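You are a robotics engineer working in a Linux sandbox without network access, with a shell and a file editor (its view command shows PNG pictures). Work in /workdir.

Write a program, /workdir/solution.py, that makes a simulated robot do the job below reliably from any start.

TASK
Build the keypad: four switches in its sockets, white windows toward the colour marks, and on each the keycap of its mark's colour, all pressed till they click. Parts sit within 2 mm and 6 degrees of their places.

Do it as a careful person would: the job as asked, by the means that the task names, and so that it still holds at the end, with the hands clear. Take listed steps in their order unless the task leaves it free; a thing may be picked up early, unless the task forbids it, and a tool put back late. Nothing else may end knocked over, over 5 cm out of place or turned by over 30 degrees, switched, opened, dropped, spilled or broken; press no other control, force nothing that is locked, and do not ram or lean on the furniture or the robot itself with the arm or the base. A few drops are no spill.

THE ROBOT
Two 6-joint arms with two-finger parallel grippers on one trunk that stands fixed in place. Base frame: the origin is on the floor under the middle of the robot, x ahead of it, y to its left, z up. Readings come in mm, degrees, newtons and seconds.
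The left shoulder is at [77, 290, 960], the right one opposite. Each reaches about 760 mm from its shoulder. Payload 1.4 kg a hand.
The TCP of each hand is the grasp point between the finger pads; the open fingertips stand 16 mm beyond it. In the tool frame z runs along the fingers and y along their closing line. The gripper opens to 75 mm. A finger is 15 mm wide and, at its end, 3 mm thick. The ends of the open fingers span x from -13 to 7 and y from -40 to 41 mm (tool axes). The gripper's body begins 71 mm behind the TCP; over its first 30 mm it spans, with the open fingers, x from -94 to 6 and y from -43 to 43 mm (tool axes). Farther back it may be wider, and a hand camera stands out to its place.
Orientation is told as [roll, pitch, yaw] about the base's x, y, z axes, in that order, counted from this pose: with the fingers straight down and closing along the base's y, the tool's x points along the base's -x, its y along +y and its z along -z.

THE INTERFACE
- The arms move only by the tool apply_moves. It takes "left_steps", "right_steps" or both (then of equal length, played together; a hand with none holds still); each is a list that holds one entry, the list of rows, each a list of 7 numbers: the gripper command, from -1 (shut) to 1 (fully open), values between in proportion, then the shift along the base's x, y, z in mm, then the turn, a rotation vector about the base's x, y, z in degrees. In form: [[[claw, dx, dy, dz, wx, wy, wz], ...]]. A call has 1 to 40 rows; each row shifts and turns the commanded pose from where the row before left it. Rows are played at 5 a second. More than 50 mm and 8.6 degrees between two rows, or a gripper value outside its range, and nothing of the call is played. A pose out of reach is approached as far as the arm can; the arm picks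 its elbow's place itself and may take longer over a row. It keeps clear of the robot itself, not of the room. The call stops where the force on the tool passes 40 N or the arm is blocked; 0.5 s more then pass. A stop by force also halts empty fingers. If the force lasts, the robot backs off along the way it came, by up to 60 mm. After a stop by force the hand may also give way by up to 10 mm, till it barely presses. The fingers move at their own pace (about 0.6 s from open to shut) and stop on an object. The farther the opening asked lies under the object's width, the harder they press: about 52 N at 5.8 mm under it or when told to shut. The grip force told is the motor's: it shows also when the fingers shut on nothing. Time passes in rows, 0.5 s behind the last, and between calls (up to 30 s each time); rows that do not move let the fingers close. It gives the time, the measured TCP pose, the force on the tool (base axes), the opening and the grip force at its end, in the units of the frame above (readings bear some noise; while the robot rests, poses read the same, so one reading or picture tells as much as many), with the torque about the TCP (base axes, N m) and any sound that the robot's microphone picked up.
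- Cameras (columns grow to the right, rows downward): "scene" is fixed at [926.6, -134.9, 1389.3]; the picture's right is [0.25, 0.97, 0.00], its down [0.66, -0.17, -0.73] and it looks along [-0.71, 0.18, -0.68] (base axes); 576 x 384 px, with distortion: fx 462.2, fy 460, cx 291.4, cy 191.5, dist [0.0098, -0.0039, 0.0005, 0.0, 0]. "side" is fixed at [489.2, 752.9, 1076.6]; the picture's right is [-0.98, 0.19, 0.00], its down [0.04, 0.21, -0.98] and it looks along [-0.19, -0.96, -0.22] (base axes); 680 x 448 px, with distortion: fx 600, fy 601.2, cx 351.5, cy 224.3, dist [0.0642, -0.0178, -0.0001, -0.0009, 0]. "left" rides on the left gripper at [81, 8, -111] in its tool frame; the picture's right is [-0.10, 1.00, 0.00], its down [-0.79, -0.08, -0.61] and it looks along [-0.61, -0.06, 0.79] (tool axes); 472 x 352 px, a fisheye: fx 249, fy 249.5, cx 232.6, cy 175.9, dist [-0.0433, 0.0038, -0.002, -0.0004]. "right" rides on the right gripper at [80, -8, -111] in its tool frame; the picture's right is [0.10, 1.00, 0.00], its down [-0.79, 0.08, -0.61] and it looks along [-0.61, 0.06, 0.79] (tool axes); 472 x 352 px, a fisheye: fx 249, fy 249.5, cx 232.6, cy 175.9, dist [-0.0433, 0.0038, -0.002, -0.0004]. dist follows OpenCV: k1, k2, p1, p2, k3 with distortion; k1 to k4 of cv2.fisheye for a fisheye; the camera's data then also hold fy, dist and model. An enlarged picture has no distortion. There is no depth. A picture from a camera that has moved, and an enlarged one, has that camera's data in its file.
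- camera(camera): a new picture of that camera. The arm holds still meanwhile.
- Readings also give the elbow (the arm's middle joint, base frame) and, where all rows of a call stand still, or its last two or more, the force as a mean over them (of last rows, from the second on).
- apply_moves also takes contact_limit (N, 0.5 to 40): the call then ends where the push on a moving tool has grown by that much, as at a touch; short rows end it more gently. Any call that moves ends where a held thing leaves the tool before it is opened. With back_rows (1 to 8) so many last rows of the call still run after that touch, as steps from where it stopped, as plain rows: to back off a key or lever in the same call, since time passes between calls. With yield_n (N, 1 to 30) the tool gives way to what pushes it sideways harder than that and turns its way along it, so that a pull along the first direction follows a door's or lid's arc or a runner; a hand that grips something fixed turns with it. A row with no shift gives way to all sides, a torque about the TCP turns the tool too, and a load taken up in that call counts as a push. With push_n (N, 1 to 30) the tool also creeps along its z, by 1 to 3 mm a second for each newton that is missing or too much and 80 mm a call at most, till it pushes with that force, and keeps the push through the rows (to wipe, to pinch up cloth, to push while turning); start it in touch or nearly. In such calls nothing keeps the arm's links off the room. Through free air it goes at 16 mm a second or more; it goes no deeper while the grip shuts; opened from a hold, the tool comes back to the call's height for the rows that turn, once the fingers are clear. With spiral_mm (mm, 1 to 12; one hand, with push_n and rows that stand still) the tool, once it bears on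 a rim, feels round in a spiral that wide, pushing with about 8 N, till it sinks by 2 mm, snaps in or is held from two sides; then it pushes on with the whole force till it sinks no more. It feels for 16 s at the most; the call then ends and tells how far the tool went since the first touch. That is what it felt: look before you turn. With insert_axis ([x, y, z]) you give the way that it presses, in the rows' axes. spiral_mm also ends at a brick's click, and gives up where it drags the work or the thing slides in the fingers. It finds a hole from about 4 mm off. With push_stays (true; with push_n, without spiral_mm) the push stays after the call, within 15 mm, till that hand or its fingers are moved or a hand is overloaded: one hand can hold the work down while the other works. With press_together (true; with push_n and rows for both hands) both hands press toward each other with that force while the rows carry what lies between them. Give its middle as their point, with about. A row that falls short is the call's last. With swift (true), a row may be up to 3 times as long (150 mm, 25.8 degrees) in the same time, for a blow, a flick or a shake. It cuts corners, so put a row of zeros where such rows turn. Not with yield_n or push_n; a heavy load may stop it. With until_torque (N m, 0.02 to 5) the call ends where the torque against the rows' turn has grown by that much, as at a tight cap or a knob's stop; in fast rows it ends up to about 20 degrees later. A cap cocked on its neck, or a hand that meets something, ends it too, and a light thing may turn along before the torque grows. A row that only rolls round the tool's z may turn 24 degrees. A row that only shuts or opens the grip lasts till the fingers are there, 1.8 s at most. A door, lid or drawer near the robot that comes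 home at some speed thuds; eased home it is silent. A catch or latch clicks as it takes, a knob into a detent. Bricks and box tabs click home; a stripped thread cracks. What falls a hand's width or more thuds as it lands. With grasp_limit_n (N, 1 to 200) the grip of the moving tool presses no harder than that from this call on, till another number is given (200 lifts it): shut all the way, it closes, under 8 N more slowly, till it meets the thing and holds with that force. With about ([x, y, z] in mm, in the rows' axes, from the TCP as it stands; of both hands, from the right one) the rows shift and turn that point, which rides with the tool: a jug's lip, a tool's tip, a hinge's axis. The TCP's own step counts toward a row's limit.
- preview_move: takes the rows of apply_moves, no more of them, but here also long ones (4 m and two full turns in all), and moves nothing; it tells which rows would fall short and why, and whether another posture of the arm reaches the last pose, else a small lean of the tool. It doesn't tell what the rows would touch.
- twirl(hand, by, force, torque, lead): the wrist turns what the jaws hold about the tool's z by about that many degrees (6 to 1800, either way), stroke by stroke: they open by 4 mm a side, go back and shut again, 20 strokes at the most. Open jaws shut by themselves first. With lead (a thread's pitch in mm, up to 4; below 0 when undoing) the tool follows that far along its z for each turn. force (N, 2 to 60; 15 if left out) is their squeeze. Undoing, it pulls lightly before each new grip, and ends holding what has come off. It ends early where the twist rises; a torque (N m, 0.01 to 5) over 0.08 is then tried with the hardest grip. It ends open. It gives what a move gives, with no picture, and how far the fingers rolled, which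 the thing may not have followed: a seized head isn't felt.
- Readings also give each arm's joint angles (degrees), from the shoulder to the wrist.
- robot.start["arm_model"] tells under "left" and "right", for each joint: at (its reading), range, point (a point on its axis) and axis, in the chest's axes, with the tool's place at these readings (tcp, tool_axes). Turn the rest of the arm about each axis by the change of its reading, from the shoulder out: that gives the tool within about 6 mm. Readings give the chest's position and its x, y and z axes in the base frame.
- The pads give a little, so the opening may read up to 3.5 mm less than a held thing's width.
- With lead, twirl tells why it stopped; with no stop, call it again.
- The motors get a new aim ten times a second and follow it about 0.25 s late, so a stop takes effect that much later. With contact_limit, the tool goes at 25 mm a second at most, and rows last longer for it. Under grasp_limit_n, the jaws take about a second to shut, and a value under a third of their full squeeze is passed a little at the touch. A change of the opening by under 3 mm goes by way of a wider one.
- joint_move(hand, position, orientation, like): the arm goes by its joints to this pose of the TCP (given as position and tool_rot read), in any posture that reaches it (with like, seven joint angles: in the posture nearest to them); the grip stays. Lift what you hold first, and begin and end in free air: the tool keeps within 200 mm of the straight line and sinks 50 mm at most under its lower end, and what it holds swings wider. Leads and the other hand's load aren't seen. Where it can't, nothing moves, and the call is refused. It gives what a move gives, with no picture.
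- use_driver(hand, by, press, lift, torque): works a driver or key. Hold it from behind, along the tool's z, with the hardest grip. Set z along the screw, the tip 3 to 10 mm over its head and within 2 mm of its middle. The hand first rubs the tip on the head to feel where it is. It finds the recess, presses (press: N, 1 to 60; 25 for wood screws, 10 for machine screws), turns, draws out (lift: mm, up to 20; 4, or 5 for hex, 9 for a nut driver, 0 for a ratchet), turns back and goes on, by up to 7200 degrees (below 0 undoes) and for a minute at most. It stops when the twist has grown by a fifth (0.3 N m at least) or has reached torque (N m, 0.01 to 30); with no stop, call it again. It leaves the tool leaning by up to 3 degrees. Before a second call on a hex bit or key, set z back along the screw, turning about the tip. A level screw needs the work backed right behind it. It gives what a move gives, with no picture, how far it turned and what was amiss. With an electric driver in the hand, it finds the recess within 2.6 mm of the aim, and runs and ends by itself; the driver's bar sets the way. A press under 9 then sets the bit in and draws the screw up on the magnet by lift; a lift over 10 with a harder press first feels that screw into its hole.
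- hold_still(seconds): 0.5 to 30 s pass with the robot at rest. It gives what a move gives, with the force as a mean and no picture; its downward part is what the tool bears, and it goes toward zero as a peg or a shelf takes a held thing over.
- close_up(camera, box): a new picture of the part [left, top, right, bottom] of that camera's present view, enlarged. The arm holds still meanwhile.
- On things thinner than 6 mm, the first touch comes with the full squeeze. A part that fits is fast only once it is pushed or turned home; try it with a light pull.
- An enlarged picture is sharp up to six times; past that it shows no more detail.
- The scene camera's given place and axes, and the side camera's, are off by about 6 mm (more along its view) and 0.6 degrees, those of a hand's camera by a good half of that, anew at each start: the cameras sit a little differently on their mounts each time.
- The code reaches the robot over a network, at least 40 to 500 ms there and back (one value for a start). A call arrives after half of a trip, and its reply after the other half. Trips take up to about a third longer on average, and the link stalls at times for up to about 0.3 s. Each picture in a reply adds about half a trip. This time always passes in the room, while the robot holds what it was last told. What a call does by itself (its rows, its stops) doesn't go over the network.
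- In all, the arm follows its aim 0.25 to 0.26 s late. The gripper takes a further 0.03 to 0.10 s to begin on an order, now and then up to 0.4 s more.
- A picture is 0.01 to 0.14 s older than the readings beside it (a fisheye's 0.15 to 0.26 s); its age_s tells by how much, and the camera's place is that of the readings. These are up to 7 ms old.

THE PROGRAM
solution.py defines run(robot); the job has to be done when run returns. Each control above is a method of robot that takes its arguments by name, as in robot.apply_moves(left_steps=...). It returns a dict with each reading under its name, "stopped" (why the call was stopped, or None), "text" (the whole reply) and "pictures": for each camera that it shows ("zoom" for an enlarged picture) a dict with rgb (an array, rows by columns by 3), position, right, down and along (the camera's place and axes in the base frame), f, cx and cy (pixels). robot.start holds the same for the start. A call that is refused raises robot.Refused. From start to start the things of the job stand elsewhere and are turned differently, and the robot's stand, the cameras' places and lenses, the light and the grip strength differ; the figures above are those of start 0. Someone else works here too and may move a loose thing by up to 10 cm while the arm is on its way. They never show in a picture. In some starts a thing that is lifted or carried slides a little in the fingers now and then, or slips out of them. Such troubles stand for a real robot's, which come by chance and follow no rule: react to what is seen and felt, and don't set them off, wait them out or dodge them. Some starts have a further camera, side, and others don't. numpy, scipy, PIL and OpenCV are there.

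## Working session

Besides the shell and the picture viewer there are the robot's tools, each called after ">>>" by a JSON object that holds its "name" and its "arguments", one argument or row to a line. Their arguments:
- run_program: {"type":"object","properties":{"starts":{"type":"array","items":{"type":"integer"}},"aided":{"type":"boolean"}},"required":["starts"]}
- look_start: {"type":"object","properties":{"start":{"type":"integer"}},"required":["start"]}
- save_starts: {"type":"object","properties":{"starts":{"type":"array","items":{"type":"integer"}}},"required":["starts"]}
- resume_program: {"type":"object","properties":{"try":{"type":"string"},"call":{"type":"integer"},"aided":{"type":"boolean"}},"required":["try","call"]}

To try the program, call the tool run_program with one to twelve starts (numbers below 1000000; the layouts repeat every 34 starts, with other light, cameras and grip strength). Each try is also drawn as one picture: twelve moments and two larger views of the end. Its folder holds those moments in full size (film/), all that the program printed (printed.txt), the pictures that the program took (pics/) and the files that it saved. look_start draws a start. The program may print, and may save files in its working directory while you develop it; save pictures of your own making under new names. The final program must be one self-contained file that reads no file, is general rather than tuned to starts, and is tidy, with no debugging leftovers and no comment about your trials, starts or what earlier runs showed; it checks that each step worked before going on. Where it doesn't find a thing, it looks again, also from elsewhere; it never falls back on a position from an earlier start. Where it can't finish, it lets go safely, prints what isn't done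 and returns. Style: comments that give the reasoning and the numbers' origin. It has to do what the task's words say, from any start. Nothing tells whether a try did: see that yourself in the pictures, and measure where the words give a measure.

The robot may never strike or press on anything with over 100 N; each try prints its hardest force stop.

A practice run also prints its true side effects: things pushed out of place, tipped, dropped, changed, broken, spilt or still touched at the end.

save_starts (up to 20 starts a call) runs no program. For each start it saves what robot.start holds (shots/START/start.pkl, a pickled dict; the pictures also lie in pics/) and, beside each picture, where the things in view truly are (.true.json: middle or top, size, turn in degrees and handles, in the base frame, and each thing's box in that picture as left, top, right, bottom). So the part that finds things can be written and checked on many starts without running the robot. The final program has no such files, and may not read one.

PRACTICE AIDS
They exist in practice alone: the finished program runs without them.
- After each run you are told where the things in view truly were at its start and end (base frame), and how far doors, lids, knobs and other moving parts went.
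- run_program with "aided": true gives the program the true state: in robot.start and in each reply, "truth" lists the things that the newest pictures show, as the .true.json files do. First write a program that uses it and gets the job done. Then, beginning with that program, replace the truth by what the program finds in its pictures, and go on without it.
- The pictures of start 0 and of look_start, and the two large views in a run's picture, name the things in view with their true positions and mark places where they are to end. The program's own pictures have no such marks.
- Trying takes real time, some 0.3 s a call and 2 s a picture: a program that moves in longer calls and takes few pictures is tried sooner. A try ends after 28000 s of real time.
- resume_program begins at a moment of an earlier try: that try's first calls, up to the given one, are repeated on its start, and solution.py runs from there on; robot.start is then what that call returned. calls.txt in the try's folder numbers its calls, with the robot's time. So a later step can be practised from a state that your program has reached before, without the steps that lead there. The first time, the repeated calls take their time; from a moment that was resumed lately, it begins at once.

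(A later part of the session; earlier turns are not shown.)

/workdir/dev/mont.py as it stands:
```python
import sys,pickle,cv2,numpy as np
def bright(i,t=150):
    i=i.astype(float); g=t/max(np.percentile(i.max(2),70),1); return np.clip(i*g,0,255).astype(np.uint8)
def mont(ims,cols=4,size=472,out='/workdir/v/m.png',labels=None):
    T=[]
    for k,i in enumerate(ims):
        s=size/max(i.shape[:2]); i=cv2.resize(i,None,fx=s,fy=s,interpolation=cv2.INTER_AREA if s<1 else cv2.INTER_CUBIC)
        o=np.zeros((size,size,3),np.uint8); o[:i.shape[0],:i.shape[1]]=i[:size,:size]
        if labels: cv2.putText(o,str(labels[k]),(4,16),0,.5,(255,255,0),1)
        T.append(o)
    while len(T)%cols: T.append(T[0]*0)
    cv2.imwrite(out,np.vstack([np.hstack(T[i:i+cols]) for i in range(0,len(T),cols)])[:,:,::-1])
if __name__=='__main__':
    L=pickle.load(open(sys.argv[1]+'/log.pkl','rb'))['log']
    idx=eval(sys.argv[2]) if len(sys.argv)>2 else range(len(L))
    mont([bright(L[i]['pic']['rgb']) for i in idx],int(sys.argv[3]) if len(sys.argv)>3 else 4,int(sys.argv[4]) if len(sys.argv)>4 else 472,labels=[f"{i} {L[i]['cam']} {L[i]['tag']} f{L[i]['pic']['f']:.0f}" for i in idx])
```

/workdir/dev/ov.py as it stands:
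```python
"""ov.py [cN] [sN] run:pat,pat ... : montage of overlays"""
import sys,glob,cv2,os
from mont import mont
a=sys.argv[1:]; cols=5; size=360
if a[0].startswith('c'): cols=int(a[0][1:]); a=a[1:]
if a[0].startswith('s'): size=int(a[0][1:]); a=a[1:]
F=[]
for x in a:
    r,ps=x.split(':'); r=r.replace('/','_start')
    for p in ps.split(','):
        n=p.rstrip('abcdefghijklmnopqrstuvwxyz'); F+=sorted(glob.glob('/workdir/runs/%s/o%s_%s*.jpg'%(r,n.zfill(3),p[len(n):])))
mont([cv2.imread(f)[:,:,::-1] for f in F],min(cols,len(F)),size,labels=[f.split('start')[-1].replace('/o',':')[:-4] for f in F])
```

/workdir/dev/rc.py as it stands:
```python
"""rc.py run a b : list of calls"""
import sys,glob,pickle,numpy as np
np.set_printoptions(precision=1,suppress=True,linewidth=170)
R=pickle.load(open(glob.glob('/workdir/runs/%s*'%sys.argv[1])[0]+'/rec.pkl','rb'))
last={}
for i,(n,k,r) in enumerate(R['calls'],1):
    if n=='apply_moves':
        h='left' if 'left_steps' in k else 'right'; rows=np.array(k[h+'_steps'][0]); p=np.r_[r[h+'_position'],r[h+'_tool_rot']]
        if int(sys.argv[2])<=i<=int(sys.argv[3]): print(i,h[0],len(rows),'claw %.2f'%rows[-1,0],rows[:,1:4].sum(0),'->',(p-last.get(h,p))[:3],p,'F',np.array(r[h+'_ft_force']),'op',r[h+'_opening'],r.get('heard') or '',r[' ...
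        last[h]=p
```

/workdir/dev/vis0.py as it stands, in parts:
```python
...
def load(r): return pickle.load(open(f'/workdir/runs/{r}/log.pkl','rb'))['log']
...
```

```bash
cd /workdir/dev; sed -n '/^\[206\]/,/^\[237\]/p' ../runs/024_start37/dbg.txt | cut -c1-120; python3 rc.py 024_start37 213 226 | cut -c1-200; cat > t.py <<'E'
from lib import *
C=pickle.load(open('/workdir/runs/024_start37/rec.pkl','rb'))['calls']
for i in (67,73,74,107,217,220,221,222,225,236,268):
    r=C[i-1][2]
    if r.get('truth'): print(i,[(t['centre'],t.get('yaw'),t.get('tilt')) for t in r['truth'] if t['name'] in('key switch',)])
print(np.array(C[220][1]['right_steps'][0]).round(1))
print(C[219][2]['right_joint angles'],C[220][2]['right_joint angles'],C[220][2]['text'][-500:])
E
python3 t.py; python3 ov.py c4 s320 024/37:107,220,225
```

```text
[206]  part 0.80 0.7 1.1 -0.8 -0.3 -0.5 -0.2 | miss 1.9 1.1 -26.6
[206] STEP switch (464 -17 759.1 h-60 t1) right pitch 10>10 key1 (485 -102 770.6 h121 t0) cost 1.7 t417
[210]  part 0.90 0.6 2.8 1.0 0.3 0.5 0.3 | miss 1.0 2.3 -29.3
[212]  part 0.85 -0.0 0.4 0.0 0.1 -0.1 0.2 | miss -0.7 0.9 -13.9
[214]  part 0.80 0.3 -0.7 -0.2 0.1 -0.2 -0.1 | miss 0.6 0.1 -1.8
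[217]  part 0.81 0.0 -0.0 0.3 -0.1 -0.0 0.0 | miss 0.3 0.2 -0.2
[218]  grip 14.6
[220]  held 0.83 -0.8 0.0 -0.4 0.7 0.7 0.3 | at  F-0
[221] STOP stopped in row 17 (right hand): the force on the tool passed its limit at 40 N (the readings are from after t
[221] SETBACK the right arm stopped: stopped in row 17 (right hand): the force on the tool passed its limit at 40 N (the
[222] STOP stopped in row 2 (right hand): the force on the tool passed its limit at 40 N (the readings are from after th
[222] SETBACK the right arm stopped: stopped in row 2 (right hand): the force on the tool passed its limit at 40 N (the 
[223]  grip 14.6
[226]  held 0.89 -0.0 0.0 0.1 0.0 0.2 -0.2 | at  F2
[236]  part 0.89 0.4 -0.3 1.4 0.2 -0.8 -0.1 | miss 1.7 1.5 -24.0
[236] STEP switch (460 -21 761.4 h90 t1) right pitch 10>10 key1 (485 -102 770.6 h121 t0) cost 0.4 t467
[240]  part 0.88 0.4 -0.3 -0.5 0.0 0.1 -0.1 | miss 0.7 0.8 -30.0
[242]  part 0.86 -0.8 0.7 -0.4 0.1 0.1 0.2 | miss -0.4 -0.2 -15.6
[244]  part 0.76 -0.0 0.1 0.2 0.1 -0.3 -0.1 | miss -0.1 -0.0 0.3
[245]  grip 14.3
[247]  held 0.91 0.4 -0.0 0.2 -3.0 -0.2 0.3 | at  F-2
[250] case right 0.89 0.4 -1.0 -0.6 0.1 -0.5 -0.2
[250]  held 0.86 -0.0 -0.1 -0.0 -0.4 -0.2 -0.2 | at 0.9 0.7 26.0 0.1 -0.6 -0.1 F1
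[252]  held 0.72 0.0 0.0 0.1 -0.0 -0.0 -0.2 | at -0.5 -0.3 17.1 0.0 -0.2 -0.4 F1
[254]  held 0.80 -0.0 -0.0 -0.0 -0.1 0.1 0.0 | at -0.6 -0.5 10.3 -0.1 -0.1 0.1 F1
[256]  held 0.81 -0.0 -0.0 0.0 -0.0 -0.1 0.0 | at -0.5 -0.3 1.9 -0.1 -0.1 0.1 F5
[263] case right 0.90 -0.1 -0.9 0.7 -0.1 -0.1 -0.0
[263]  seat switch open 0.87 -0.3 -0.3 1.4 -0.2 0.0 -0.1 right p10
[268] HEARD snap
[269]  push F4 drift 0.8 steps 3
[269] SEATED switch Fmax 8
[269] SETBACK no part that is wanted lies within reach 0.87
[274] identify switch 346.0 12.0 (345 13 761.2 h-154 t175) 0.81 merit 1.04
[275] identify switch 482.0 186.0 False 0.23 merit 0.00
[276] identify switch 428.0 -76.0 False 0.05 merit 0.00
[277] identify switch 572.0 130.0 (573 123 760.8 h153 t144) 0.65 merit 1.16
[278] identify switch 506.0 170.0 False 0.26 merit 0.00
[279] identify switch 440.0 -90.0 False 0.04 merit 0.00
[280] identify switch 354.0 -100.0 False 0.09 merit 0.00
[281] identify switch 528.0 154.0 False 0.17 merit 0.00
[282] identify yellow keycap 426.0 102.0 (428 108 750.3 h78 t0) 1.00 merit 1.70
[283] identify blue keycap 334.0 124.0 (336 130 748.3 h86 t0) 0.90 merit 1.68
[284] identify red keycap 412.0 -42.0 (414 -39 749.7 h42 t0) 1.00 merit 1.72
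[285] identify green keycap 330.0 40.0 (331 44 749.1 h-10 t1) 0.90 merit 1.67
[292] identify switch 486.0 192.0 False 0.29 merit 0.00
[293] identify switch 348.0 24.0 False 0.35 merit 0.00
[294] identify switch 464.0 254.0 False 0.40 merit 0.00
[295] identify switch 568.0 134.0 False 0.40 merit 0.00
[296] identify switch 588.0 114.0 False 0.49 merit 0.00
[297] identify switch 518.0 170.0 False 0.05 merit 0.00
[298] identify switch 532.0 160.0 False 0.05 merit 0.00
[299] identify switch 586.0 276.0 False 0.19 merit 0.00
[304] identify switch 486.0 194.0 False 0.22 merit 0.00
[305] identify switch 536.0 262.0 False 0.18 merit 0.00
[306] identify switch 464.0 254.0 (470 256 760.4 h45 t0) 0.58 merit 0.61
[307] identify switch 558.0 240.0 False 0.33 merit 0.00
[308] identify switch 570.0 228.0 False 0.44 merit 0.00
[309] identify switch 344.0 26.0 (347 19 757.3 h24 t22) 0.92 merit 1.48
[309] SETBACK no part that is wanted lies within reach 0.54
[316] identify switch 348.0 12.0 (346 13 761.9 h26 t175) 0.79 merit 1.01
[317] identify switch 484.0 186.0 False 0.34 merit 0.00
[318] identify switch 430.0 -78.0 False 0.03 merit 0.00
[319] identify switch 498.0 176.0 False 0.25 merit 0.00
[320] identify switch 514.0 164.0 False 0.27 merit 0.00
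[321] identify switch 354.0 -100.0 False 0.13 merit 0.00
[322] identify yellow keycap 428.0 102.0 (429 109 751.1 h78 t0) 1.00 merit 1.70
[323] identify blue keycap 336.0 124.0 (338 130 749.1 h-4 t0) 0.89 merit 1.65
[324] identify red keycap 412.0 -42.0 (416 -38 750.4 h42 t0) 1.00 merit 1.70
[325] identify green keycap 332.0 40.0 (332 44 749.3 h-10 t1) 0.87 merit 1.62
[332] identify switch 464.0 252.0 (466 252 766.9 h113 t106) 0.59 merit 0.56
[333] identify switch 486.0 192.0 False 0.20 merit 0.00
[334] identify switch 348.0 24.0 False 0.31 merit 0.00
[335] identify switch 568.0 132.0 False 0.36 merit 0.00
[336] identify switch 588.0 112.0 False 0.23 merit 0.00
[337] identify switch 652.0 140.0 False 0.26 merit 0.00
[338] identify switch 586.0 272.0 False 0.36 merit 0.00
[339] identify switch 536.0 156.0 False 0.07 merit 0.00
[344] identify switch 536.0 264.0 False 0.22 merit 0.00
[345] identify switch 488.0 196.0 False 0.20 merit 0.00
[346] identify switch 464.0 258.0 False 0.51 merit 0.00
[347] identify switch 568.0 232.0 False 0.18 merit 0.00
[348] identify switch 556.0 244.0 False 0.20 merit 0.00
[349] identify switch 348.0 28.0 (349 19 757.1 h24 t23) 0.93 merit 1.50
[349] SETBACK no part that is wanted lies within reach 0.55
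[356] identify switch 346.0 12.0 (345 13 761.6 h-154 t176) 0.78 merit 1.00
[357] identify switch 482.0 188.0 False 0.31 merit 0.00
[358] identify switch 430.0 -76.0 False 0.05 merit 0.00
[359] identify switch 352.0 -100.0 False 0.18 merit 0.00
[360] identify switch 572.0 130.0 (573 123 760.4 h153 t143) 0.63 merit 1.13
[361] identify switch 502.0 172.0 False 0.28 merit 0.00
[362] identify switch 480.0 -18.0 False 0.20 merit 0.00
[363] identify yellow keycap 426.0 102.0 (427 108 750.4 h-11 t0) 1.00 merit 1.69
[364] identify blue keycap 334.0 124.0 (336 130 749.0 h86 t1) 0.89 merit 1.66
[365] identify red keycap 412.0 -42.0 (414 -39 749.5 h42 t0) 1.00 merit 1.70
[366] identify green keycap 330.0 38.0 (331 44 749.0 h80 t1) 0.92 merit 1.69
[373] identify switch 486.0 192.0 False 0.31 merit 0.00
[374] identify switch 464.0 254.0 False 0.41 merit 0.00
[375] identify switch 348.0 24.0 False 0.30 merit 0.00
[376] identify switch 566.0 134.0 False 0.41 merit 0.00
[377] identify switch 652.0 140.0 False 0.19 merit 0.00
[378] identify switch 588.0 112.0 False 0.44 merit 0.00
[379] identify switch 586.0 274.0 False 0.31 merit 0.00
[380] identify switch 504.0 178.0 False 0.18 merit 0.00
[381] identify switch 534.0 156.0 False 0.11 merit 0.00
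[386] identify switch 486.0 194.0 False 0.22 merit 0.00
[387] identify switch 536.0 262.0 False 0.24 merit 0.00
[388] identify switch 462.0 256.0 False 0.52 merit 0.00
[389] identify switch 576.0 222.0 False 0.18 merit 0.00
[390] identify switch 558.0 238.0 False 0.15 merit 0.00
[391] identify switch 344.0 26.0 (347 19 758.2 h24 t22) 0.90 merit 1.46
[391] SETBACK no part that is wanted lies within reach 0.54
[398] identify switch 346.0 14.0 (344 14 761.6 h-154 t177) 0.71 merit 0.93
[399] identify switch 482.0 188.0 False 0.31 merit 0.00
[400] identify switch 434.0 -84.0 False 0.01 merit 0.00
[401] identify switch 508.0 170.0 False 0.31 merit 0.00
[402] identify switch 534.0 152.0 False 0.23 merit 0.00
[403] identify yellow keycap 424.0 104.0 (427 109 750.2 h-11 t0) 1.00 merit 1.68
[404] identify blue keycap 334.0 124.0 (336 131 748.3 h86 t1) 0.89 merit 1.65
[405] identify red keycap 410.0 -40.0 (414 -38 749.0 h42 t0) 1.00 merit 1.71
[406] identify green keycap 330.0 40.0 (331 44 748.9 h-10 t1) 0.90 merit 1.67
[413] identify switch 486.0 192.0 False 0.31 merit 0.00
[414] identify switch 464.0 250.0 False 0.40 merit 0.00
[415] identify switch 348.0 24.0 False 0.32 merit 0.00
[416] identify switch 656.0 138.0 False 0.20 merit 0.00
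[417] identify switch 570.0 132.0 False 0.43 merit 0.00
[418] identify switch 588.0 112.0 False 0.29 merit 0.00
[419] identify switch 586.0 274.0 False 0.38 merit 0.00
[420] identify switch 556.0 142.0 False 0.38 merit 0.00
[421] identify switch 514.0 172.0 False 0.15 merit 0.00
[426] identify switch 486.0 194.0 False 0.25 merit 0.00
[427] identify switch 536.0 260.0 False 0.23 merit 0.00
[428] identify switch 462.0 256.0 False 0.37 merit 0.00
[429] identify switch 566.0 230.0 False 0.18 merit 0.00
[430] identify switch 548.0 248.0 False 0.14 merit 0.00
[431] identify switch 344.0 26.0 (347 19 758.1 h24 t22) 0.92 merit 1.49
[431] SETBACK no part that is wanted lies within reach 0.41
[438] identify switch 346.0 12.0 (345 13 761.4 h26 t177) 0.72 merit 0.94
[439] identify switch 482.0 186.0 False 0.28 merit 0.00
[440] identify switch 428.0 -76.0 False 0.00 merit 0.00
[441] identify switch 572.0 130.0 (563 131 759.9 h-34 t99) 0.66 merit 1.14
[442] identify switch 500.0 174.0 False 0.13 merit 0.00
[443] identify switch 514.0 164.0 False 0.06 merit 0.00
[444] identify yellow keycap 424.0 102.0 (428 108 750.3 h78 t0) 1.00 merit 1.70
[445] identify blue keycap 334.0 124.0 (336 130 748.7 h-4 t0) 0.90 merit 1.67
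[446] identify red keycap 412.0 -42.0 (414 -39 749.2 h42 t0) 1.00 merit 1.72
[447] identify green keycap 330.0 38.0 (331 44 749.5 h80 t1) 0.90 merit 1.67
[454] identify switch 486.0 192.0 False 0.19 merit 0.00
[455] identify switch 464.0 250.0 False 0.40 merit 0.00
[456] identify switch 348.0 24.0 False 0.28 merit 0.00
[457] identify switch 572.0 130.0 False 0.39 merit 0.00
[458] identify switch 586.0 274.0 False 0.19 merit 0.00
[459] identify switch 588.0 112.0 False 0.34 merit 0.00
[460] identify switch 558.0 140.0 False 0.43 merit 0.00
[461] identify switch 650.0 142.0 False 0.21 merit 0.00
[462] identify switch 514.0 172.0 False 0.17 merit 0.00
[467] identify switch 486.0 194.0 False 0.18 merit 0.00
[468] identify switch 536.0 262.0 False 0.18 merit 0.00
[469] identify switch 462.0 256.0 False 0.37 merit 0.00
[470] identify switch 560.0 238.0 False 0.16 merit 0.00
[471] identify switch 548.0 250.0 False 0.16 merit 0.00
[472] identify switch 344.0 26.0 (347 19 758.4 h24 t22) 0.90 merit 1.48
[472] SETBACK no part that is wanted lies within reach 0.94
[479] identify switch 346.0 12.0 (345 14 761.6 h-154 t176) 0.74 merit 0.97
[480] identify switch 482.0 188.0 False 0.30 merit 0.00
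[481] identify switch 438.0 -86.0 False 0.00 merit 0.00
[482] identify switch 572.0 130.0 (563 132 760.7 h-34 t99) 0.65 merit 1.12
[483] identify switch 428.0 -72.0 False 0.06 merit 0.00
[484] identify switch 496.0 178.0 False 0.06 merit 0.00
[485] identify switch 510.0 168.0 False 0.26 merit 0.00
[486] identify switch 528.0 156.0 False 0.07 merit 0.00
[487] identify yellow keycap 426.0 104.0 (428 108 750.4 h78 t0) 1.00 merit 1.70
[488] identify blue keycap 334.0 124.0 (336 130 748.4 h-4 t1) 0.90 merit 1.67
[489] identify red keycap 412.0 -42.0 (415 -39 749.0 h42 t0) 1.00 merit 1.73
[490] identify green keycap 330.0 40.0 (331 44 749.1 h80 t1) 0.90 merit 1.67
[497] identify switch 486.0 192.0 False 0.18 merit 0.00
[498] identify switch 464.0 252.0 False 0.36 merit 0.00
[499] identify switch 588.0 112.0 False 0.41 merit 0.00
[500] identify switch 564.0 136.0 False 0.46 merit 0.00
[501] identify switch 348.0 22.0 False 0.29 merit 0.00
[502] identify switch 656.0 138.0 False 0.20 merit 0.00
[503] identify switch 586.0 274.0 False 0.37 merit 0.00
[504] identify switch 578.0 126.0 False 0.45 merit 0.00
[509] identify switch 486.0 194.0 False 0.24 merit 0.00
[510] identify switch 536.0 262.0 False 0.20 merit 0.00
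[511] identify switch 462.0 256.0 False 0.43 merit 0.00
[512] identify switch 566.0 230.0 False 0.11 merit 0.00
[513] identify switch 548.0 248.0 False 0.18 merit 0.00
[514] identify switch 344.0 26.0 (347 19 758.0 h24 t22) 0.91 merit 1.46
[514] SETBACK no part that is wanted lies within reach 0.40
[521] identify switch 346.0 12.0 (345 14 761.0 h-154 t177) 0.76 merit 0.98
[522] identify switch 484.0 188.0 False 0.23 merit 0.00
[523] identify switch 428.0 -74.0 False 0.03 merit 0.00
[524] identify switch 572.0 130.0 (563 129 758.5 h-127 t99) 0.65 merit 1.13
[525] identify switch 500.0 176.0 False 0.08 merit 0.00
[526] identify switch 438.0 -88.0 False 0.02 merit 0.00
[527] identify yellow keycap 426.0 102.0 (426 107 749.0 h78 t0) 1.00 merit 1.68
[528] identify blue keycap 336.0 124.0 (335 129 747.1 h-4 t0) 0.89 merit 1.67
[529] identify red keycap 412.0 -42.0 (413 -40 748.2 h42 t0) 1.00 merit 1.70
[530] identify green keycap 330.0 40.0 (330 43 748.4 h80 t1) 0.90 merit 1.67
[537] identify switch 486.0 192.0 False 0.28 merit 0.00
[538] identify switch 464.0 252.0 False 0.42 merit 0.00
[539] identify switch 348.0 24.0 False 0.38 merit 0.00
[540] identify switch 572.0 130.0 False 0.46 merit 0.00
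[541] identify switch 588.0 112.0 False 0.43 merit 0.00
[542] identify switch 584.0 276.0 False 0.21 merit 0.00
[543] identify switch 650.0 142.0 False 0.29 merit 0.00
[544] identify switch 556.0 142.0 False 0.39 merit 0.00
[549] identify switch 536.0 262.0 False 0.17 merit 0.00
[550] identify switch 486.0 194.0 False 0.20 merit 0.00
[551] identify switch 464.0 256.0 (471 256 760.1 h45 t0) 0.59 merit 0.61
[552] identify switch 552.0 246.0 False 0.16 merit 0.00
[553] identify switch 568.0 230.0 False 0.15 merit 0.00
[554] identify switch 500.0 186.0 False 0.19 merit 0.00
[558] identify switch 562.7 128.9 False 0.40 merit 0.00
[558] EXAMINE switch (563 129 758.5 h-127 t99) False
[562] identify switch 345.4 13.6 (346 14 759.7 h24 t23) 1.00 merit 1.53
[562] EXAMINE switch (345 14 761.0 h-154 t177) (346 14 759.7 h24 t23)
[562] SETBACK no part that is wanted lies within reach 0.63
[569] identify switch 344.0 14.0 (344 14 760.7 h-154 t177) 0.72 merit 0.94
[570] identify switch 482.0 188.0 False 0.29 merit 0.00
[571] identify switch 430.0 -76.0 False 0.03 merit 0.00
[572] identify switch 570.0 130.0 (565 129 760.0 h47 t99) 0.68 merit 1.16
[573] identify switch 506.0 170.0 False 0.25 merit 0.00
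[574] identify switch 480.0 -16.0 False 0.39 merit 0.00
[575] identify switch 352.0 -100.0 False 0.12 merit 0.00
[576] identify yellow keycap 424.0 104.0 (427 108 750.6 h78 t0) 1.00 merit 1.70
[577] identify blue keycap 334.0 124.0 (336 130 748.6 h-4 t0) 0.91 merit 1.67
[578] identify red keycap 410.0 -40.0 (414 -38 749.4 h42 t0) 1.00 merit 1.71
[579] identify green keycap 330.0 40.0 (331 44 749.1 h-10 t1) 0.92 merit 1.69
[586] identify switch 486.0 192.0 False 0.20 merit 0.00
[587] identify switch 464.0 254.0 (466 255 763.3 h-139 t77) 0.59 merit 0.56
[588] identify switch 348.0 24.0 False 0.33 merit 0.00
[589] identify switch 568.0 134.0 False 0.38 merit 0.00
[590] identify switch 588.0 114.0 False 0.32 merit 0.00
[591] identify switch 654.0 140.0 False 0.16 merit 0.00
[592] identify switch 586.0 274.0 False 0.21 merit 0.00
[593] identify switch 514.0 172.0 False 0.09 merit 0.00
[594] identify switch 500.0 182.0 False 0.07 merit 0.00
[599] identify switch 536.0 262.0 False 0.19 merit 0.00
< truncated lines 240-362 >
...h 464.0 254.0 False 0.41 merit 0.00
[800] identify switch 590.0 114.0 False 0.43 merit 0.00
[801] identify switch 350.0 24.0 False 0.27 merit 0.00
[802] identify switch 572.0 134.0 False 0.47 merit 0.00
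[803] identify switch 586.0 276.0 False 0.21 merit 0.00
[804] identify switch 558.0 142.0 False 0.36 merit 0.00
[805] identify switch 514.0 174.0 False 0.25 merit 0.00
[806] identify switch 528.0 164.0 False 0.19 merit 0.00
[811] identify switch 536.0 262.0 False 0.18 merit 0.00
[812] identify switch 488.0 194.0 False 0.24 merit 0.00
[813] identify switch 464.0 254.0 False 0.46 merit 0.00
[814] identify switch 566.0 232.0 False 0.19 merit 0.00
[815] identify switch 554.0 244.0 False 0.15 merit 0.00
[816] identify switch 346.0 26.0 (347 19 758.5 h24 t22) 0.92 merit 1.51
[816] SETBACK no part that is wanted lies within reach 0.57
[823] identify switch 344.0 14.0 (344 14 761.5 h-154 t177) 0.73 merit 0.96
[824] identify switch 482.0 188.0 False 0.17 merit 0.00
[825] identify switch 434.0 -82.0 False 0.05 merit 0.00
[826] identify switch 570.0 130.0 (562 132 760.8 h-34 t100) 0.67 merit 1.15
[827] identify switch 514.0 164.0 False 0.06 merit 0.00
[828] identify switch 496.0 178.0 False 0.25 merit 0.00
[829] identify yellow keycap 424.0 102.0 (427 109 750.5 h78 t0) 1.00 merit 1.70
[830] identify blue keycap 334.0 124.0 (336 130 748.7 h-4 t0) 0.89 merit 1.66
[831] identify red keycap 410.0 -40.0 (414 -38 750.0 h42 t0) 1.00 merit 1.70
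[832] identify green keycap 330.0 40.0 (331 44 749.4 h-10 t1) 0.92 merit 1.69
[839] identify switch 486.0 192.0 False 0.26 merit 0.00
[840] identify switch 348.0 24.0 False 0.29 merit 0.00
[841] identify switch 568.0 134.0 False 0.40 merit 0.00
[842] identify switch 588.0 112.0 False 0.22 merit 0.00
[843] identify switch 464.0 254.0 False 0.50 merit 0.00
[844] identify switch 584.0 276.0 False 0.38 merit 0.00
[845] identify switch 656.0 138.0 False 0.27 merit 0.00
[846] identify switch 512.0 174.0 False 0.17 merit 0.00
[847] identify switch 526.0 164.0 False 0.16 merit 0.00
[852] identify switch 536.0 264.0 False 0.29 merit 0.00
[853] identify switch 486.0 196.0 False 0.24 merit 0.00
[854] identify switch 464.0 256.0 (471 258 759.8 h46 t0) 0.58 merit 0.60
[855] identify switch 560.0 240.0 False 0.19 merit 0.00
[856] identify switch 548.0 252.0 False 0.16 merit 0.00
[857] identify switch 346.0 26.0 (348 20 758.5 h24 t22) 0.90 merit 1.48
[857] SETBACK no part that is wanted lies within reach 0.94
[864] identify switch 346.0 14.0 (345 14 761.4 h-154 t175) 0.78 merit 1.01
[865] identify switch 482.0 188.0 False 0.30 merit 0.00
[866] identify switch 430.0 -76.0 False 0.05 merit 0.00
[867] identify switch 510.0 168.0 False 0.27 merit 0.00
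[868] identify switch 480.0 -16.0 False 0.21 merit 0.00
[869] identify switch 496.0 178.0 False 0.10 merit 0.00
[870] identify switch 528.0 156.0 False 0.16 merit 0.00
[871] identify yellow keycap 426.0 104.0 (428 109 750.5 h78 t0) 1.00 merit 1.69
[872] identify blue keycap 334.0 124.0 (336 130 748.6 h-4 t0) 0.89 merit 1.65
[873] identify red keycap 410.0 -40.0 (415 -38 749.1 h42 t0) 1.00 merit 1.71
[874] identify green keycap 330.0 40.0 (331 44 748.9 h-10 t1) 0.92 merit 1.69
[881] identify switch 484.0 196.0 False 0.27 merit 0.00
[882] identify switch 464.0 254.0 False 0.40 merit 0.00
[883] identify switch 590.0 114.0 False 0.38 merit 0.00
[884] identify switch 570.0 134.0 False 0.38 merit 0.00
[885] identify switch 348.0 24.0 False 0.30 merit 0.00
[886] identify switch 584.0 278.0 False 0.19 merit 0.00
[887] identify switch 656.0 140.0 False 0.25 merit 0.00
[888] identify switch 498.0 186.0 False 0.17 merit 0.00
[893] identify switch 536.0 262.0 False 0.24 merit 0.00
[894] identify switch 486.0 194.0 False 0.17 merit 0.00
[895] identify switch 464.0 256.0 False 0.44 merit 0.00
[896] identify switch 556.0 240.0 False 0.19 merit 0.00
[897] identify switch 344.0 26.0 (347 19 757.6 h24 t22) 0.92 merit 1.48
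[897] SETBACK no part that is wanted lies within reach 0.60
[904] identify switch 346.0 12.0 (346 13 760.9 h-154 t177) 0.72 merit 0.94
[905] identify switch 484.0 186.0 False 0.35 merit 0.00
[906] identify switch 430.0 -78.0 False 0.04 merit 0.00
[907] identify switch 508.0 168.0 False 0.26 merit 0.00
[908] identify switch 482.0 -18.0 False 0.43 merit 0.00
[909] identify switch 536.0 148.0 False 0.16 merit 0.00
[910] identify yellow keycap 426.0 102.0 (428 108 750.5 h78 t0) 1.00 merit 1.70
[911] identify blue keycap 336.0 122.0 (337 129 748.2 h-4 t1) 0.90 merit 1.67
[912] identify red keycap 412.0 -44.0 (415 -39 749.6 h42 t0) 1.00 merit 1.71
[913] identify green keycap 332.0 38.0 (332 43 748.8 h80 t1) 0.93 merit 1.70
[920] identify switch 486.0 192.0 False 0.33 merit 0.00
[921] identify switch 348.0 24.0 False 0.33 merit 0.00
[922] identify switch 462.0 252.0 False 0.56 merit 0.00
[923] identify switch 570.0 132.0 False 0.41 merit 0.00
[924] identify switch 654.0 138.0 False 0.26 merit 0.00
[925] identify switch 588.0 112.0 False 0.34 merit 0.00
[926] identify switch 586.0 274.0 False 0.38 merit 0.00
[927] identify switch 500.0 182.0 False 0.09 merit 0.00
[928] identify switch 514.0 172.0 False 0.09 merit 0.00
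[933] identify switch 536.0 262.0 False 0.26 merit 0.00
[934] identify switch 486.0 194.0 False 0.18 merit 0.00
[935] identify switch 464.0 254.0 False 0.41 merit 0.00
[936] identify switch 564.0 234.0 False 0.19 merit 0.00
[937] identify switch 550.0 246.0 False 0.18 merit 0.00
[938] identify switch 344.0 26.0 (347 19 758.0 h24 t22) 0.92 merit 1.51
[938] SETBACK no part that is wanted lies within reach 0.57
[945] identify switch 346.0 12.0 (345 14 761.4 h-154 t176) 0.77 merit 0.99
[946] identify switch 482.0 188.0 False 0.17 merit 0.00
[947] identify switch 428.0 -74.0 False 0.03 merit 0.00
[948] identify switch 570.0 132.0 (563 131 760.4 h53 t100) 0.68 merit 1.15
[949] identify switch 352.0 -98.0 False 0.09 merit 0.00
[950] identify switch 512.0 166.0 False 0.26 merit 0.00
[951] identify switch 438.0 -88.0 False 0.03 merit 0.00
[952] identify switch 532.0 152.0 False 0.20 merit 0.00
[953] identify yellow keycap 426.0 104.0 (428 108 750.1 h-11 t0) 1.00 merit 1.70
[954] identify blue keycap 334.0 124.0 (336 130 748.2 h-4 t0) 0.89 merit 1.65
[955] identify red keycap 410.0 -40.0 (414 -39 749.9 h42 t0) 1.00 merit 1.70
[956] identify green keycap 330.0 40.0 (331 44 749.3 h-10 t1) 0.90 merit 1.66
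[963] identify switch 484.0 194.0 False 0.21 merit 0.00
[964] identify switch 466.0 252.0 False 0.50 merit 0.00
[965] identify switch 348.0 24.0 False 0.30 merit 0.00
[966] identify switch 588.0 112.0 False 0.36 merit 0.00
[967] identify switch 568.0 134.0 False 0.38 merit 0.00
[968] identify switch 654.0 140.0 False 0.12 merit 0.00
[969] identify switch 586.0 274.0 False 0.37 merit 0.00
[970] identify switch 498.0 184.0 False 0.05 merit 0.00
[971] identify switch 512.0 174.0 False 0.06 merit 0.00
[976] identify switch 534.0 262.0 False 0.22 merit 0.00
[977] identify switch 486.0 194.0 False 0.25 merit 0.00
[978] identify switch 464.0 254.0 (470 256 759.9 h46 t0) 0.60 merit 0.63
[979] identify switch 564.0 232.0 False 0.15 merit 0.00
[980] identify switch 346.0 24.0 (347 19 758.1 h24 t22) 0.89 merit 1.45
[980] SETBACK no part that is wanted lies within reach 0.54
[987] identify switch 346.0 14.0 (344 14 760.6 h-154 t177) 0.74 merit 0.96
[988] identify switch 482.0 188.0 False 0.16 merit 0.00
[989] identify switch 430.0 -76.0 False 0.01 merit 0.00
[990] identify switch 570.0 130.0 (563 131 760.5 h-125 t100) 0.64 merit 1.11
[991] identify switch 508.0 168.0 False 0.26 merit 0.00
[992] identify switch 478.0 -14.0 False 0.36 merit 0.00
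[993] identify yellow keycap 424.0 104.0 (427 109 750.0 h78 t0) 1.00 merit 1.71
[994] identify blue keycap 334.0 124.0 (336 130 748.4 h86 t0) 0.89 merit 1.66
[995] identify red keycap 410.0 -40.0 (414 -38 749.2 h42 t0) 1.00 merit 1.72
[996] identify green keycap 330.0 40.0 (331 44 748.9 h-10 t1) 0.91 merit 1.68
[1003] identify switch 486.0 194.0 False 0.25 merit 0.00
[1004] identify switch 464.0 254.0 False 0.47 merit 0.00
[1005] identify switch 350.0 26.0 False 0.27 merit 0.00
[1006] identify switch 568.0 136.0 False 0.50 merit 0.00
[1007] identify switch 588.0 116.0 False 0.43 merit 0.00
[1008] identify switch 586.0 276.0 False 0.21 merit 0.00
[1009] identify switch 514.0 174.0 False 0.11 merit 0.00
[1010] identify switch 500.0 184.0 False 0.29 merit 0.00
[1015] identify switch 486.0 194.0 False 0.21 merit 0.00
[1016] identify switch 536.0 262.0 False 0.21 merit 0.00
[1017] identify switch 466.0 254.0 False 0.42 merit 0.00
[1018] identify switch 552.0 246.0 False 0.21 merit 0.00
[1019] identify switch 568.0 230.0 False 0.18 merit 0.00
[1020] identify switch 344.0 26.0 (347 19 758.5 h24 t22) 0.92 merit 1.50
[1020] SETBACK no part that is wanted lies within reach 0.55
[1027] identify switch 346.0 12.0 (346 13 761.2 h-154 t177) 0.72 merit 0.94
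[1028] identify switch 484.0 186.0 False 0.16 merit 0.00
[1029] identify switch 428.0 -74.0 False 0.01 merit 0.00
[1030] identify switch 506.0 170.0 False 0.25 merit 0.00
[1031] identify switch 436.0 -88.0 False 0.01 merit 0.00
[1032] identify switch 482.0 -18.0 False 0.42 merit 0.00
[1033] identify switch 530.0 154.0 False 0.25 merit 0.00
[1034] identify yellow keycap 426.0 102.0 (428 108 749.5 h78 t0) 1.00 merit 1.71
[1035] identify blue keycap 336.0 124.0 (336 129 748.3 h86 t1) 0.88 merit 1.65
[1036] identify red keycap 412.0 -42.0 (414 -39 749.3 h42 t0) 1.00 merit 1.70
[1037] identify green keycap 332.0 40.0 (331 43 748.5 h-10 t1) 0.89 merit 1.66
[1044] identify switch 484.0 196.0 False 0.19 merit 0.00
[1045] identify switch 464.0 254.0 (467 254 765.5 h117 t107) 0.59 merit 0.57
[1046] identify switch 568.0 136.0 False 0.45 merit 0.00
[1047] identify switch 350.0 26.0 False 0.33 merit 0.00
[1048] identify switch 590.0 114.0 False 0.54 merit 0.00
[1049] identify switch 586.0 278.0 False 0.23 merit 0.00
[1050] identify switch 520.0 170.0 False 0.07 merit 0.00
[1051] identify switch 498.0 186.0 False 0.18 merit 0.00
[1052] identify switch 654.0 140.0 False 0.22 merit 0.00
[1057] identify switch 536.0 262.0 False 0.24 merit 0.00
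[1058] identify switch 486.0 194.0 False 0.20 merit 0.00
[1059] identify switch 464.0 256.0 False 0.48 merit 0.00
[1060] identify switch 574.0 222.0 False 0.19 merit 0.00
[1061] identify switch 346.0 26.0 (347 19 757.7 h24 t22) 0.88 merit 1.46
[1061] SETBACK no part that is wanted lies within reach 0.31
[1063] END ['switch', 'yellow keycap', 'blue keycap', 'red keycap', 'green keycap'] cpu 1476 real 3040
213 r 8 claw -0.32 [ -0.5   0.5 -13.9] -> [ -1.    0.1 -12.2] [477.9  -0.4 781.5   4.8  -9.4 -64.8] F [1.1 0.9 0.6] op 25.5  
215 r 3 claw -0.32 [ 0.  0. 12.] -> [-1.  -0.5  7.9] [476.9  -0.9 789.4   4.5  -9.4 -64.8] F [-0.5 -0.8 -1.6] op 25.5  
216 r 8 claw -0.32 [  0.3   0.1 -13.1] -> [ 1.3  0.3 -9.2] [478.2  -0.6 780.2   4.9  -9.2 -64.9] F [4.1 3.  4.8] op 25.2  
218 r 6 claw -1.00 [0. 0. 0.] -> [2.4 3.1 0.2] [480.6   2.5 780.4   5.5  -9.  -65. ] F [-3.8 -2.9  2.3] op 14.6  
219 r 7 claw -1.00 [ 0.  0. 30.] -> [-2.3 -2.6 27.9] [478.3  -0.1 808.3   4.9  -9.  -64.9] F [-2.6 -1.3 -0.3] op 14.6  
221 r 35 claw -1.00 [ 17.6 -95.4  13.4] -> [ 32.7 -20.6  11.4] [511.  -20.7 819.7   4.  -11.3  14.8] F [ 2.6  1.7 -3.5] op 14.6  stopped in row 17 (right hand): the force on the tool passed its limit 
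222 r 6 claw -1.00 [0. 0. 0.] -> [-13.3  -7.3 -13.2] [497.7 -28.  806.5   2.9  -7.4  15. ] F [ 1.2  2.2 -3.4] op 14.6  stopped in row 2 (right hand): the force on the tool passed its limit at 40 N (th
223 r 6 claw -1.00 [0. 0. 0.] -> [1.1 0.1 0.9] [498.8 -27.9 807.4   3.   -7.8  15. ] F [ 6.1  3.4 -0.3] op 14.6  
224 r 14 claw -1.00 [-31.4  18.9  14.8] -> [-27.8  20.5  19. ] [471.   -7.4 826.4  -3.3 -13.8  85.4] F [3.  2.1 1.1] op 14.6  
225 r 6 claw -1.00 [ -3.6  -1.5 -16.1] -> [ -5.5  -2.5 -17.5] [465.5  -9.9 808.9  -2.5 -13.3  85.8] F [-0.1 -0.8  1.5] op 14.6  
67 [([406.0, -11.0, 759.0], -156.0, 0), ([393.0, 54.0, 759.0], -83.0, 0), ([530.0, 52.0, 759.0], 25.0, 0), ([585.0, -9.0, 759.0], 110.0, 0)]
73 [([359.0, 16.0, 759.0], -156.0, 22), ([393.0, 54.0, 759.0], -83.0, 0), ([530.0, 52.0, 759.0], 25.0, 0), ([585.0, -9.0, 759.0], 110.0, 0)]
74 [([359.0, 16.0, 759.0], -156.0, 22), ([393.0, 54.0, 759.0], -83.0, 0), ([530.0, 52.0, 759.0], 25.0, 0), ([585.0, -9.0, 759.0], 110.0, 0)]
107 [([359.0, 16.0, 759.0], -156.0, 22), ([393.0, 54.0, 759.0], -83.0, 0), ([530.0, 52.0, 759.0], 25.0, 0), ([585.0, -9.0, 759.0], 110.0, 0)]
217 [([359.0, 16.0, 759.0], -156.0, 22), ([506.0, -119.0, 769.0], -60.0, 0), ([478.0, -70.0, 769.0], -60.0, 0), ([479.0, -16.0, 759.0], 119.0, 0)]
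220 [([359.0, 16.0, 759.0], -156.0, 22), ([506.0, -119.0, 769.0], -60.0, 0), ([478.0, -70.0, 769.0], -60.0, 0), ([480.0, -16.0, 786.0], 120.0, 2)]
221 [([359.0, 16.0, 759.0], -156.0, 22), ([506.0, -119.0, 769.0], -60.0, 0), ([478.0, -70.0, 769.0], -60.0, 0), ([495.0, -42.0, 787.0], -161.0, 7)]
222 [([359.0, 16.0, 759.0], -156.0, 22), ([506.0, -119.0, 769.0], -60.0, 0), ([478.0, -70.0, 769.0], -60.0, 0), ([489.0, -47.0, 786.0], -161.0, 8)]
225 [([359.0, 16.0, 759.0], -156.0, 22), ([506.0, -119.0, 769.0], -60.0, 0), ([478.0, -70.0, 769.0], -60.0, 0), ([472.0, -23.0, 788.0], -91.0, 2)]
236 [([359.0, 16.0, 759.0], -156.0, 22), ([506.0, -119.0, 769.0], -60.0, 0), ([478.0, -70.0, 769.0], -60.0, 0), ([473.0, -22.0, 759.0], -91.0, 0)]
268 [([359.0, 16.0, 759.0], -156.0, 22), ([506.0, -119.0, 769.0], -60.0, 0), ([478.0, -70.0, 769.0], -60.0, 0), ([497.0, -103.0, 769.0], -60.0, 0)]
[[-1.   0.  -0.1 14.1  0.  -0.  -0. ]
 [-1.   0.5 -2.9  0.  -0.3  0.9  5.4]
 [-1.   0.5 -2.9  0.  -0.2  0.8  5.4]
 [-1.   0.5 -2.9  0.  -0.2  0.8  5.4]
 [-1.   0.5 -2.9  0.  -0.2  0.7  5.4]
 [-1.   0.5 -2.9  0.  -0.1  0.7  5.5]
 [-1.   0.5 -2.9 -0.  -0.1  0.6  5.5]
 [-1.   0.5 -2.9 -0.  -0.1  0.6  5.5]
 [-1.   0.5 -2.9 -0.  -0.   0.5  5.5]
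 [-1.   0.5 -2.9 -0.  -0.   0.5  5.5]
 [-1.   0.5 -2.9 -0.   0.   0.4  5.5]
 [-1.   0.5 -2.9 -0.   0.1  0.4  5.5]
 [-1.   0.5 -2.9 -0.   0.1  0.3  5.5]
 [-1.   0.5 -2.9 -0.   0.1  0.3  5.5]
 [-1.   0.5 -2.9 -0.   0.1  0.2  5.5]
 [-1.   0.5 -2.9 -0.   0.2  0.2  5.5]
 [-1.   0.5 -2.9 -0.   0.2  0.1  5.5]
 [-1.   0.5 -2.9 -0.   0.2  0.1  5.5]
 [-1.   0.5 -2.9 -0.   0.3  0.   5.5]
 [-1.   0.5 -2.9 -0.   0.3 -0.   5.5]
 [-1.   0.5 -2.9 -0.   0.3 -0.1  5.5]
 [-1.   0.5 -2.9 -0.   0.4 -0.2  5.5]
 [-1.   0.5 -2.9 -0.   0.4 -0.2  5.5]
 [-1.   0.5 -2.9 -0.   0.4 -0.3  5.5]
 [-1.   0.5 -2.9 -0.   0.4 -0.3  5.5]
 [-1.   0.5 -2.9 -0.   0.5 -0.4  5.5]
 [-1.   0.5 -2.9 -0.   0.5 -0.4  5.5]
 [-1.   0.5 -2.9 -0.   0.5 -0.5  5.5]
 [-1.   0.5 -2.9 -0.   0.5 -0.5  5.5]
 [-1.   0.5 -2.9 -0.   0.6 -0.6  5.4]
 [-1.   0.5 -2.9 -0.   0.6 -0.7  5.4]
 [-1.   0.5 -2.9 -0.   0.6 -0.7  5.4]
 [-1.   0.5 -2.9 -0.   0.6 -0.8  5.4]
 [-1.   0.5 -2.9 -0.1  0.7 -0.8  5.4]
 [-1.   0.   0.   0.   0.   0.   0. ]]Traceback (most recent call last):
  File "/workdir/dev/t.py", line 7, in <module>
    print(C[219][2]['right_joint angles'],C[220][2]['right_joint angles'],C[220][2]['text'][-500:])
          ~~~~~~~~~^^^^^^^^^^^^^^^^^^^^^^
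KeyError: 'right_joint angles'
```

View /workdir/v/m.png

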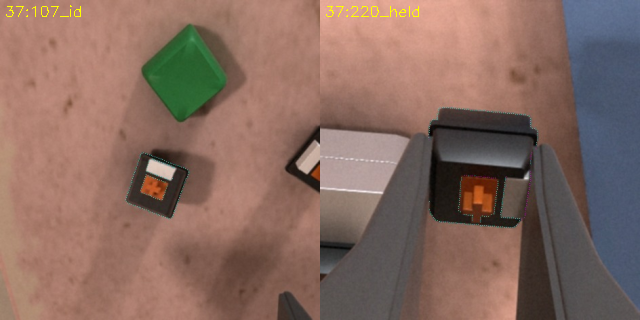

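```bash
cd /workdir/src; wc -l *.py; cat 6_plan.py
```

```text
   66 1_pose.py
  115 2_shapes.py
  239 3_picture.py
  287 4_arm.py
  156 5_bench.py
  109 6_plan.py
  543 7_job.py
 1515 total

# --------------------------------------------------------------------------------- planning
# The wrists turn by less than a circle and the table's far side is reached only with the
# fingers pitched outward. So not every part can go straight from where it lies to its seat:
# some are put down once, turned, and a switch that lies on its side is righted in steps.

PITCHES = (-26, 46)  # beyond these the gripper's body or the camera comes within 20 mm of the table
HOVER = 30           # the fingertips then pass well over the top of any part
SLACK = 10           # how much wider than the part the fingers open
EXTRA_STEP = 6       # the cost of putting a part down on the way, in the units of effort()


@dataclass
class Step:
    cost: float
    part: Part
    arm: Arm
    grasp: np.ndarray   # the hand's pose in the part's frame
    target: np.ndarray  # where the part is to go
    seat: np.ndarray    # the same in the case's frame, or None for a place on the table


def pitch_of(poses):
    return np.degrees(np.arctan2(poses[..., 2, 0], poses[..., 2, 2]))


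def fingertip(pitch, height, depth):
    """The pitched hand's pose with its lowest edge at that height, and the fingers' last mm of this depth centred."""
    rotation = turn(y=-pitch)
    corners = [(-6, 0, 32), (-6, 0, 1.6), (-4.6, 0, 0), (5, 0, 0), (7.8, 0, 1.6), (36, 0, 32)]  # as in finger_shape
    x, _, z = apply(rotation, np.linspace(corners[:-1], corners[1:], 60).reshape(-1, 3)).T
    end = x[z < z.min() + depth]
    return shift(x=-(end.min() + end.max()) / 2, z=height - z.min()) @ rotation


def grasps_for(part):
    """Grasps on two opposite sides; those far from upright serve only to right a part."""
    kind = part.kind
    upright = [fingertip(pitch, kind.tips, kind.waist - kind.tips) for pitch in range(PITCHES[0] + 1, PITCHES[1], 5)]
    lying = [shift(z=kind.middle) @ turn(y=-pitch) @ shift(z=-2 * (kind is SWITCH))
             for pitch in range(PITCHES[1] + 4, 360 + PITCHES[0], 5) if tilt(part.pose) > 15]
    return np.array([turn(z=side) @ grasp for side in (0, 90, 180, 270) for grasp in upright + lying])


def effort(arm, hands, bench, heights=None, opening=0):
    """A cost for working at each of these hand poses: for strain, for pitch, and for what is in the fingers' way."""
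    pitch = pitch_of(hands)
    costs = np.full(pitch.shape, np.inf)
    usable = (abs(hands[..., 2, 1]) < 0.2) & (pitch > PITCHES[0] - 2) & (pitch < PITCHES[1] + 2)
    hands, pitch = hands[usable], pitch[usable]
    cost = np.maximum(arm.strain(hands), arm.strain(shift(z=HOVER) @ hands)) + (pitch / np.where(pitch > 0, 30, 15)) ** 2
    if heights is not None:
        probes = [(x, side * (opening / 2 + y), z) for z in (0, 6, 12, 20) for x in np.linspace(-6, 6 + z, 4)
                  for y in (1, 4.5 + 0.18 * z) for side in (1, -1)]
        body = [(x, y, z) for x, z in ((-103, 138), (-90, 120), (50, 87), (94, 87)) for y in (-20, 0, 20)]
        reachable = np.isfinite(cost)
        points = apply(hands[reachable], probes + body) - [0, 0, bench.calibration.table]
        at_fingers, at_body = np.split(heights[bench.cells(points)] - points[..., 2], [len(probes)], axis=1)
        # The fingers are steered by sight; camera and body, 150 mm away, need a margin for the hand's lean.
        cost[reachable] += np.clip(at_fingers, 0, 6).sum(1) / 6 + 2 * np.maximum(at_body + 5, 0).max(1)
    costs[usable] = cost
    return costs


def stations(part, bench):
    """Poses in which the part could be put down on the table."""
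    kind, up = part.kind, part.pose[2, :3]
    side = 90 * np.round(np.degrees(np.arctan2(up[1], -up[0])) / 90)  # turn(y=tilt) @ turn(z=side) lies as it does
    tilts = [angle for angle in kind.releases if angle < tilt(part.pose) + 10]
    rotations = [kind.resting(0, 0, bench.calibration.table, turn(z=yaw) @ turn(y=angle) @ turn(z=side))
                 for angle in tilts for yaw in range(0, 360, 15 if len(tilts) == 1 else 30)]
    return np.array([shift(*spot) @ rotation for spot in bench.free_spots(part) for rotation in rotations]).reshape(-1, 4, 4)


def resting_place(step, hold, bench):
    """The easiest place to put down a part that is in the hand; failing that, where it was taken from."""
    part, places = step.part, stations(step.part, bench)
    costs = effort(step.arm, places @ inv(hold), bench, bench.heights(part), part.kind.width + SLACK) + tilt(places) / 10
    return places[costs.argmin()] if np.isfinite(costs).any() else part.pose @ step.grasp @ hold


def plan(part, keys, arms, bench):
    """The first step of the easiest way for the part into one of these keys, or None."""
    kind, grasps = part.kind, grasps_for(part)
    seats = np.array([shift(x, SOCKET_Y, kind.seat) @ turn(z=angle) for x in keys for angle in range(0, 360, 90 * len(kind.sides))])
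    goals = bench.case @ seats
    heights = bench.heights(part)

    def efforts(poses, heights):  # indexed by pose, arm and grasp
        return np.stack([effort(arm, poses[:, None] @ grasps, bench, heights, kind.width + SLACK) for arm in arms], 1)

    # Seating is the finest work, so it counts most. Only across the row is there room for the fingers.
    across = abs((goals[:, None] @ grasps)[..., :3, 1] @ bench.case[:3, 1]) > 0.9
    finish = np.where(across[:, None], 2.5 * efforts(goals, None), np.inf)
    begin = efforts(part.pose[None], heights)[0]
    targets, arrive = goals, finish
    if (begin + finish).min() > EXTRA_STEP:
        between = stations(part, bench)
        touch = efforts(between, heights)
        targets = np.concatenate([goals, between])
        for _ in range(4 if len(between) else 0):  # each round allows one more put-down
            onward = (touch + arrive.min(0)).min((1, 2))
            arrive = np.concatenate([finish, touch + onward[:, None, None] + EXTRA_STEP])
    costs = begin + arrive
    target, arm, grasp = np.unravel_index(costs.argmin(), costs.shape)
    if np.isfinite(costs.min()):
        return Step(costs.min(), part, arms[arm], grasps[grasp], targets[target], seats[target] if target < len(seats) else None)
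    return None
```

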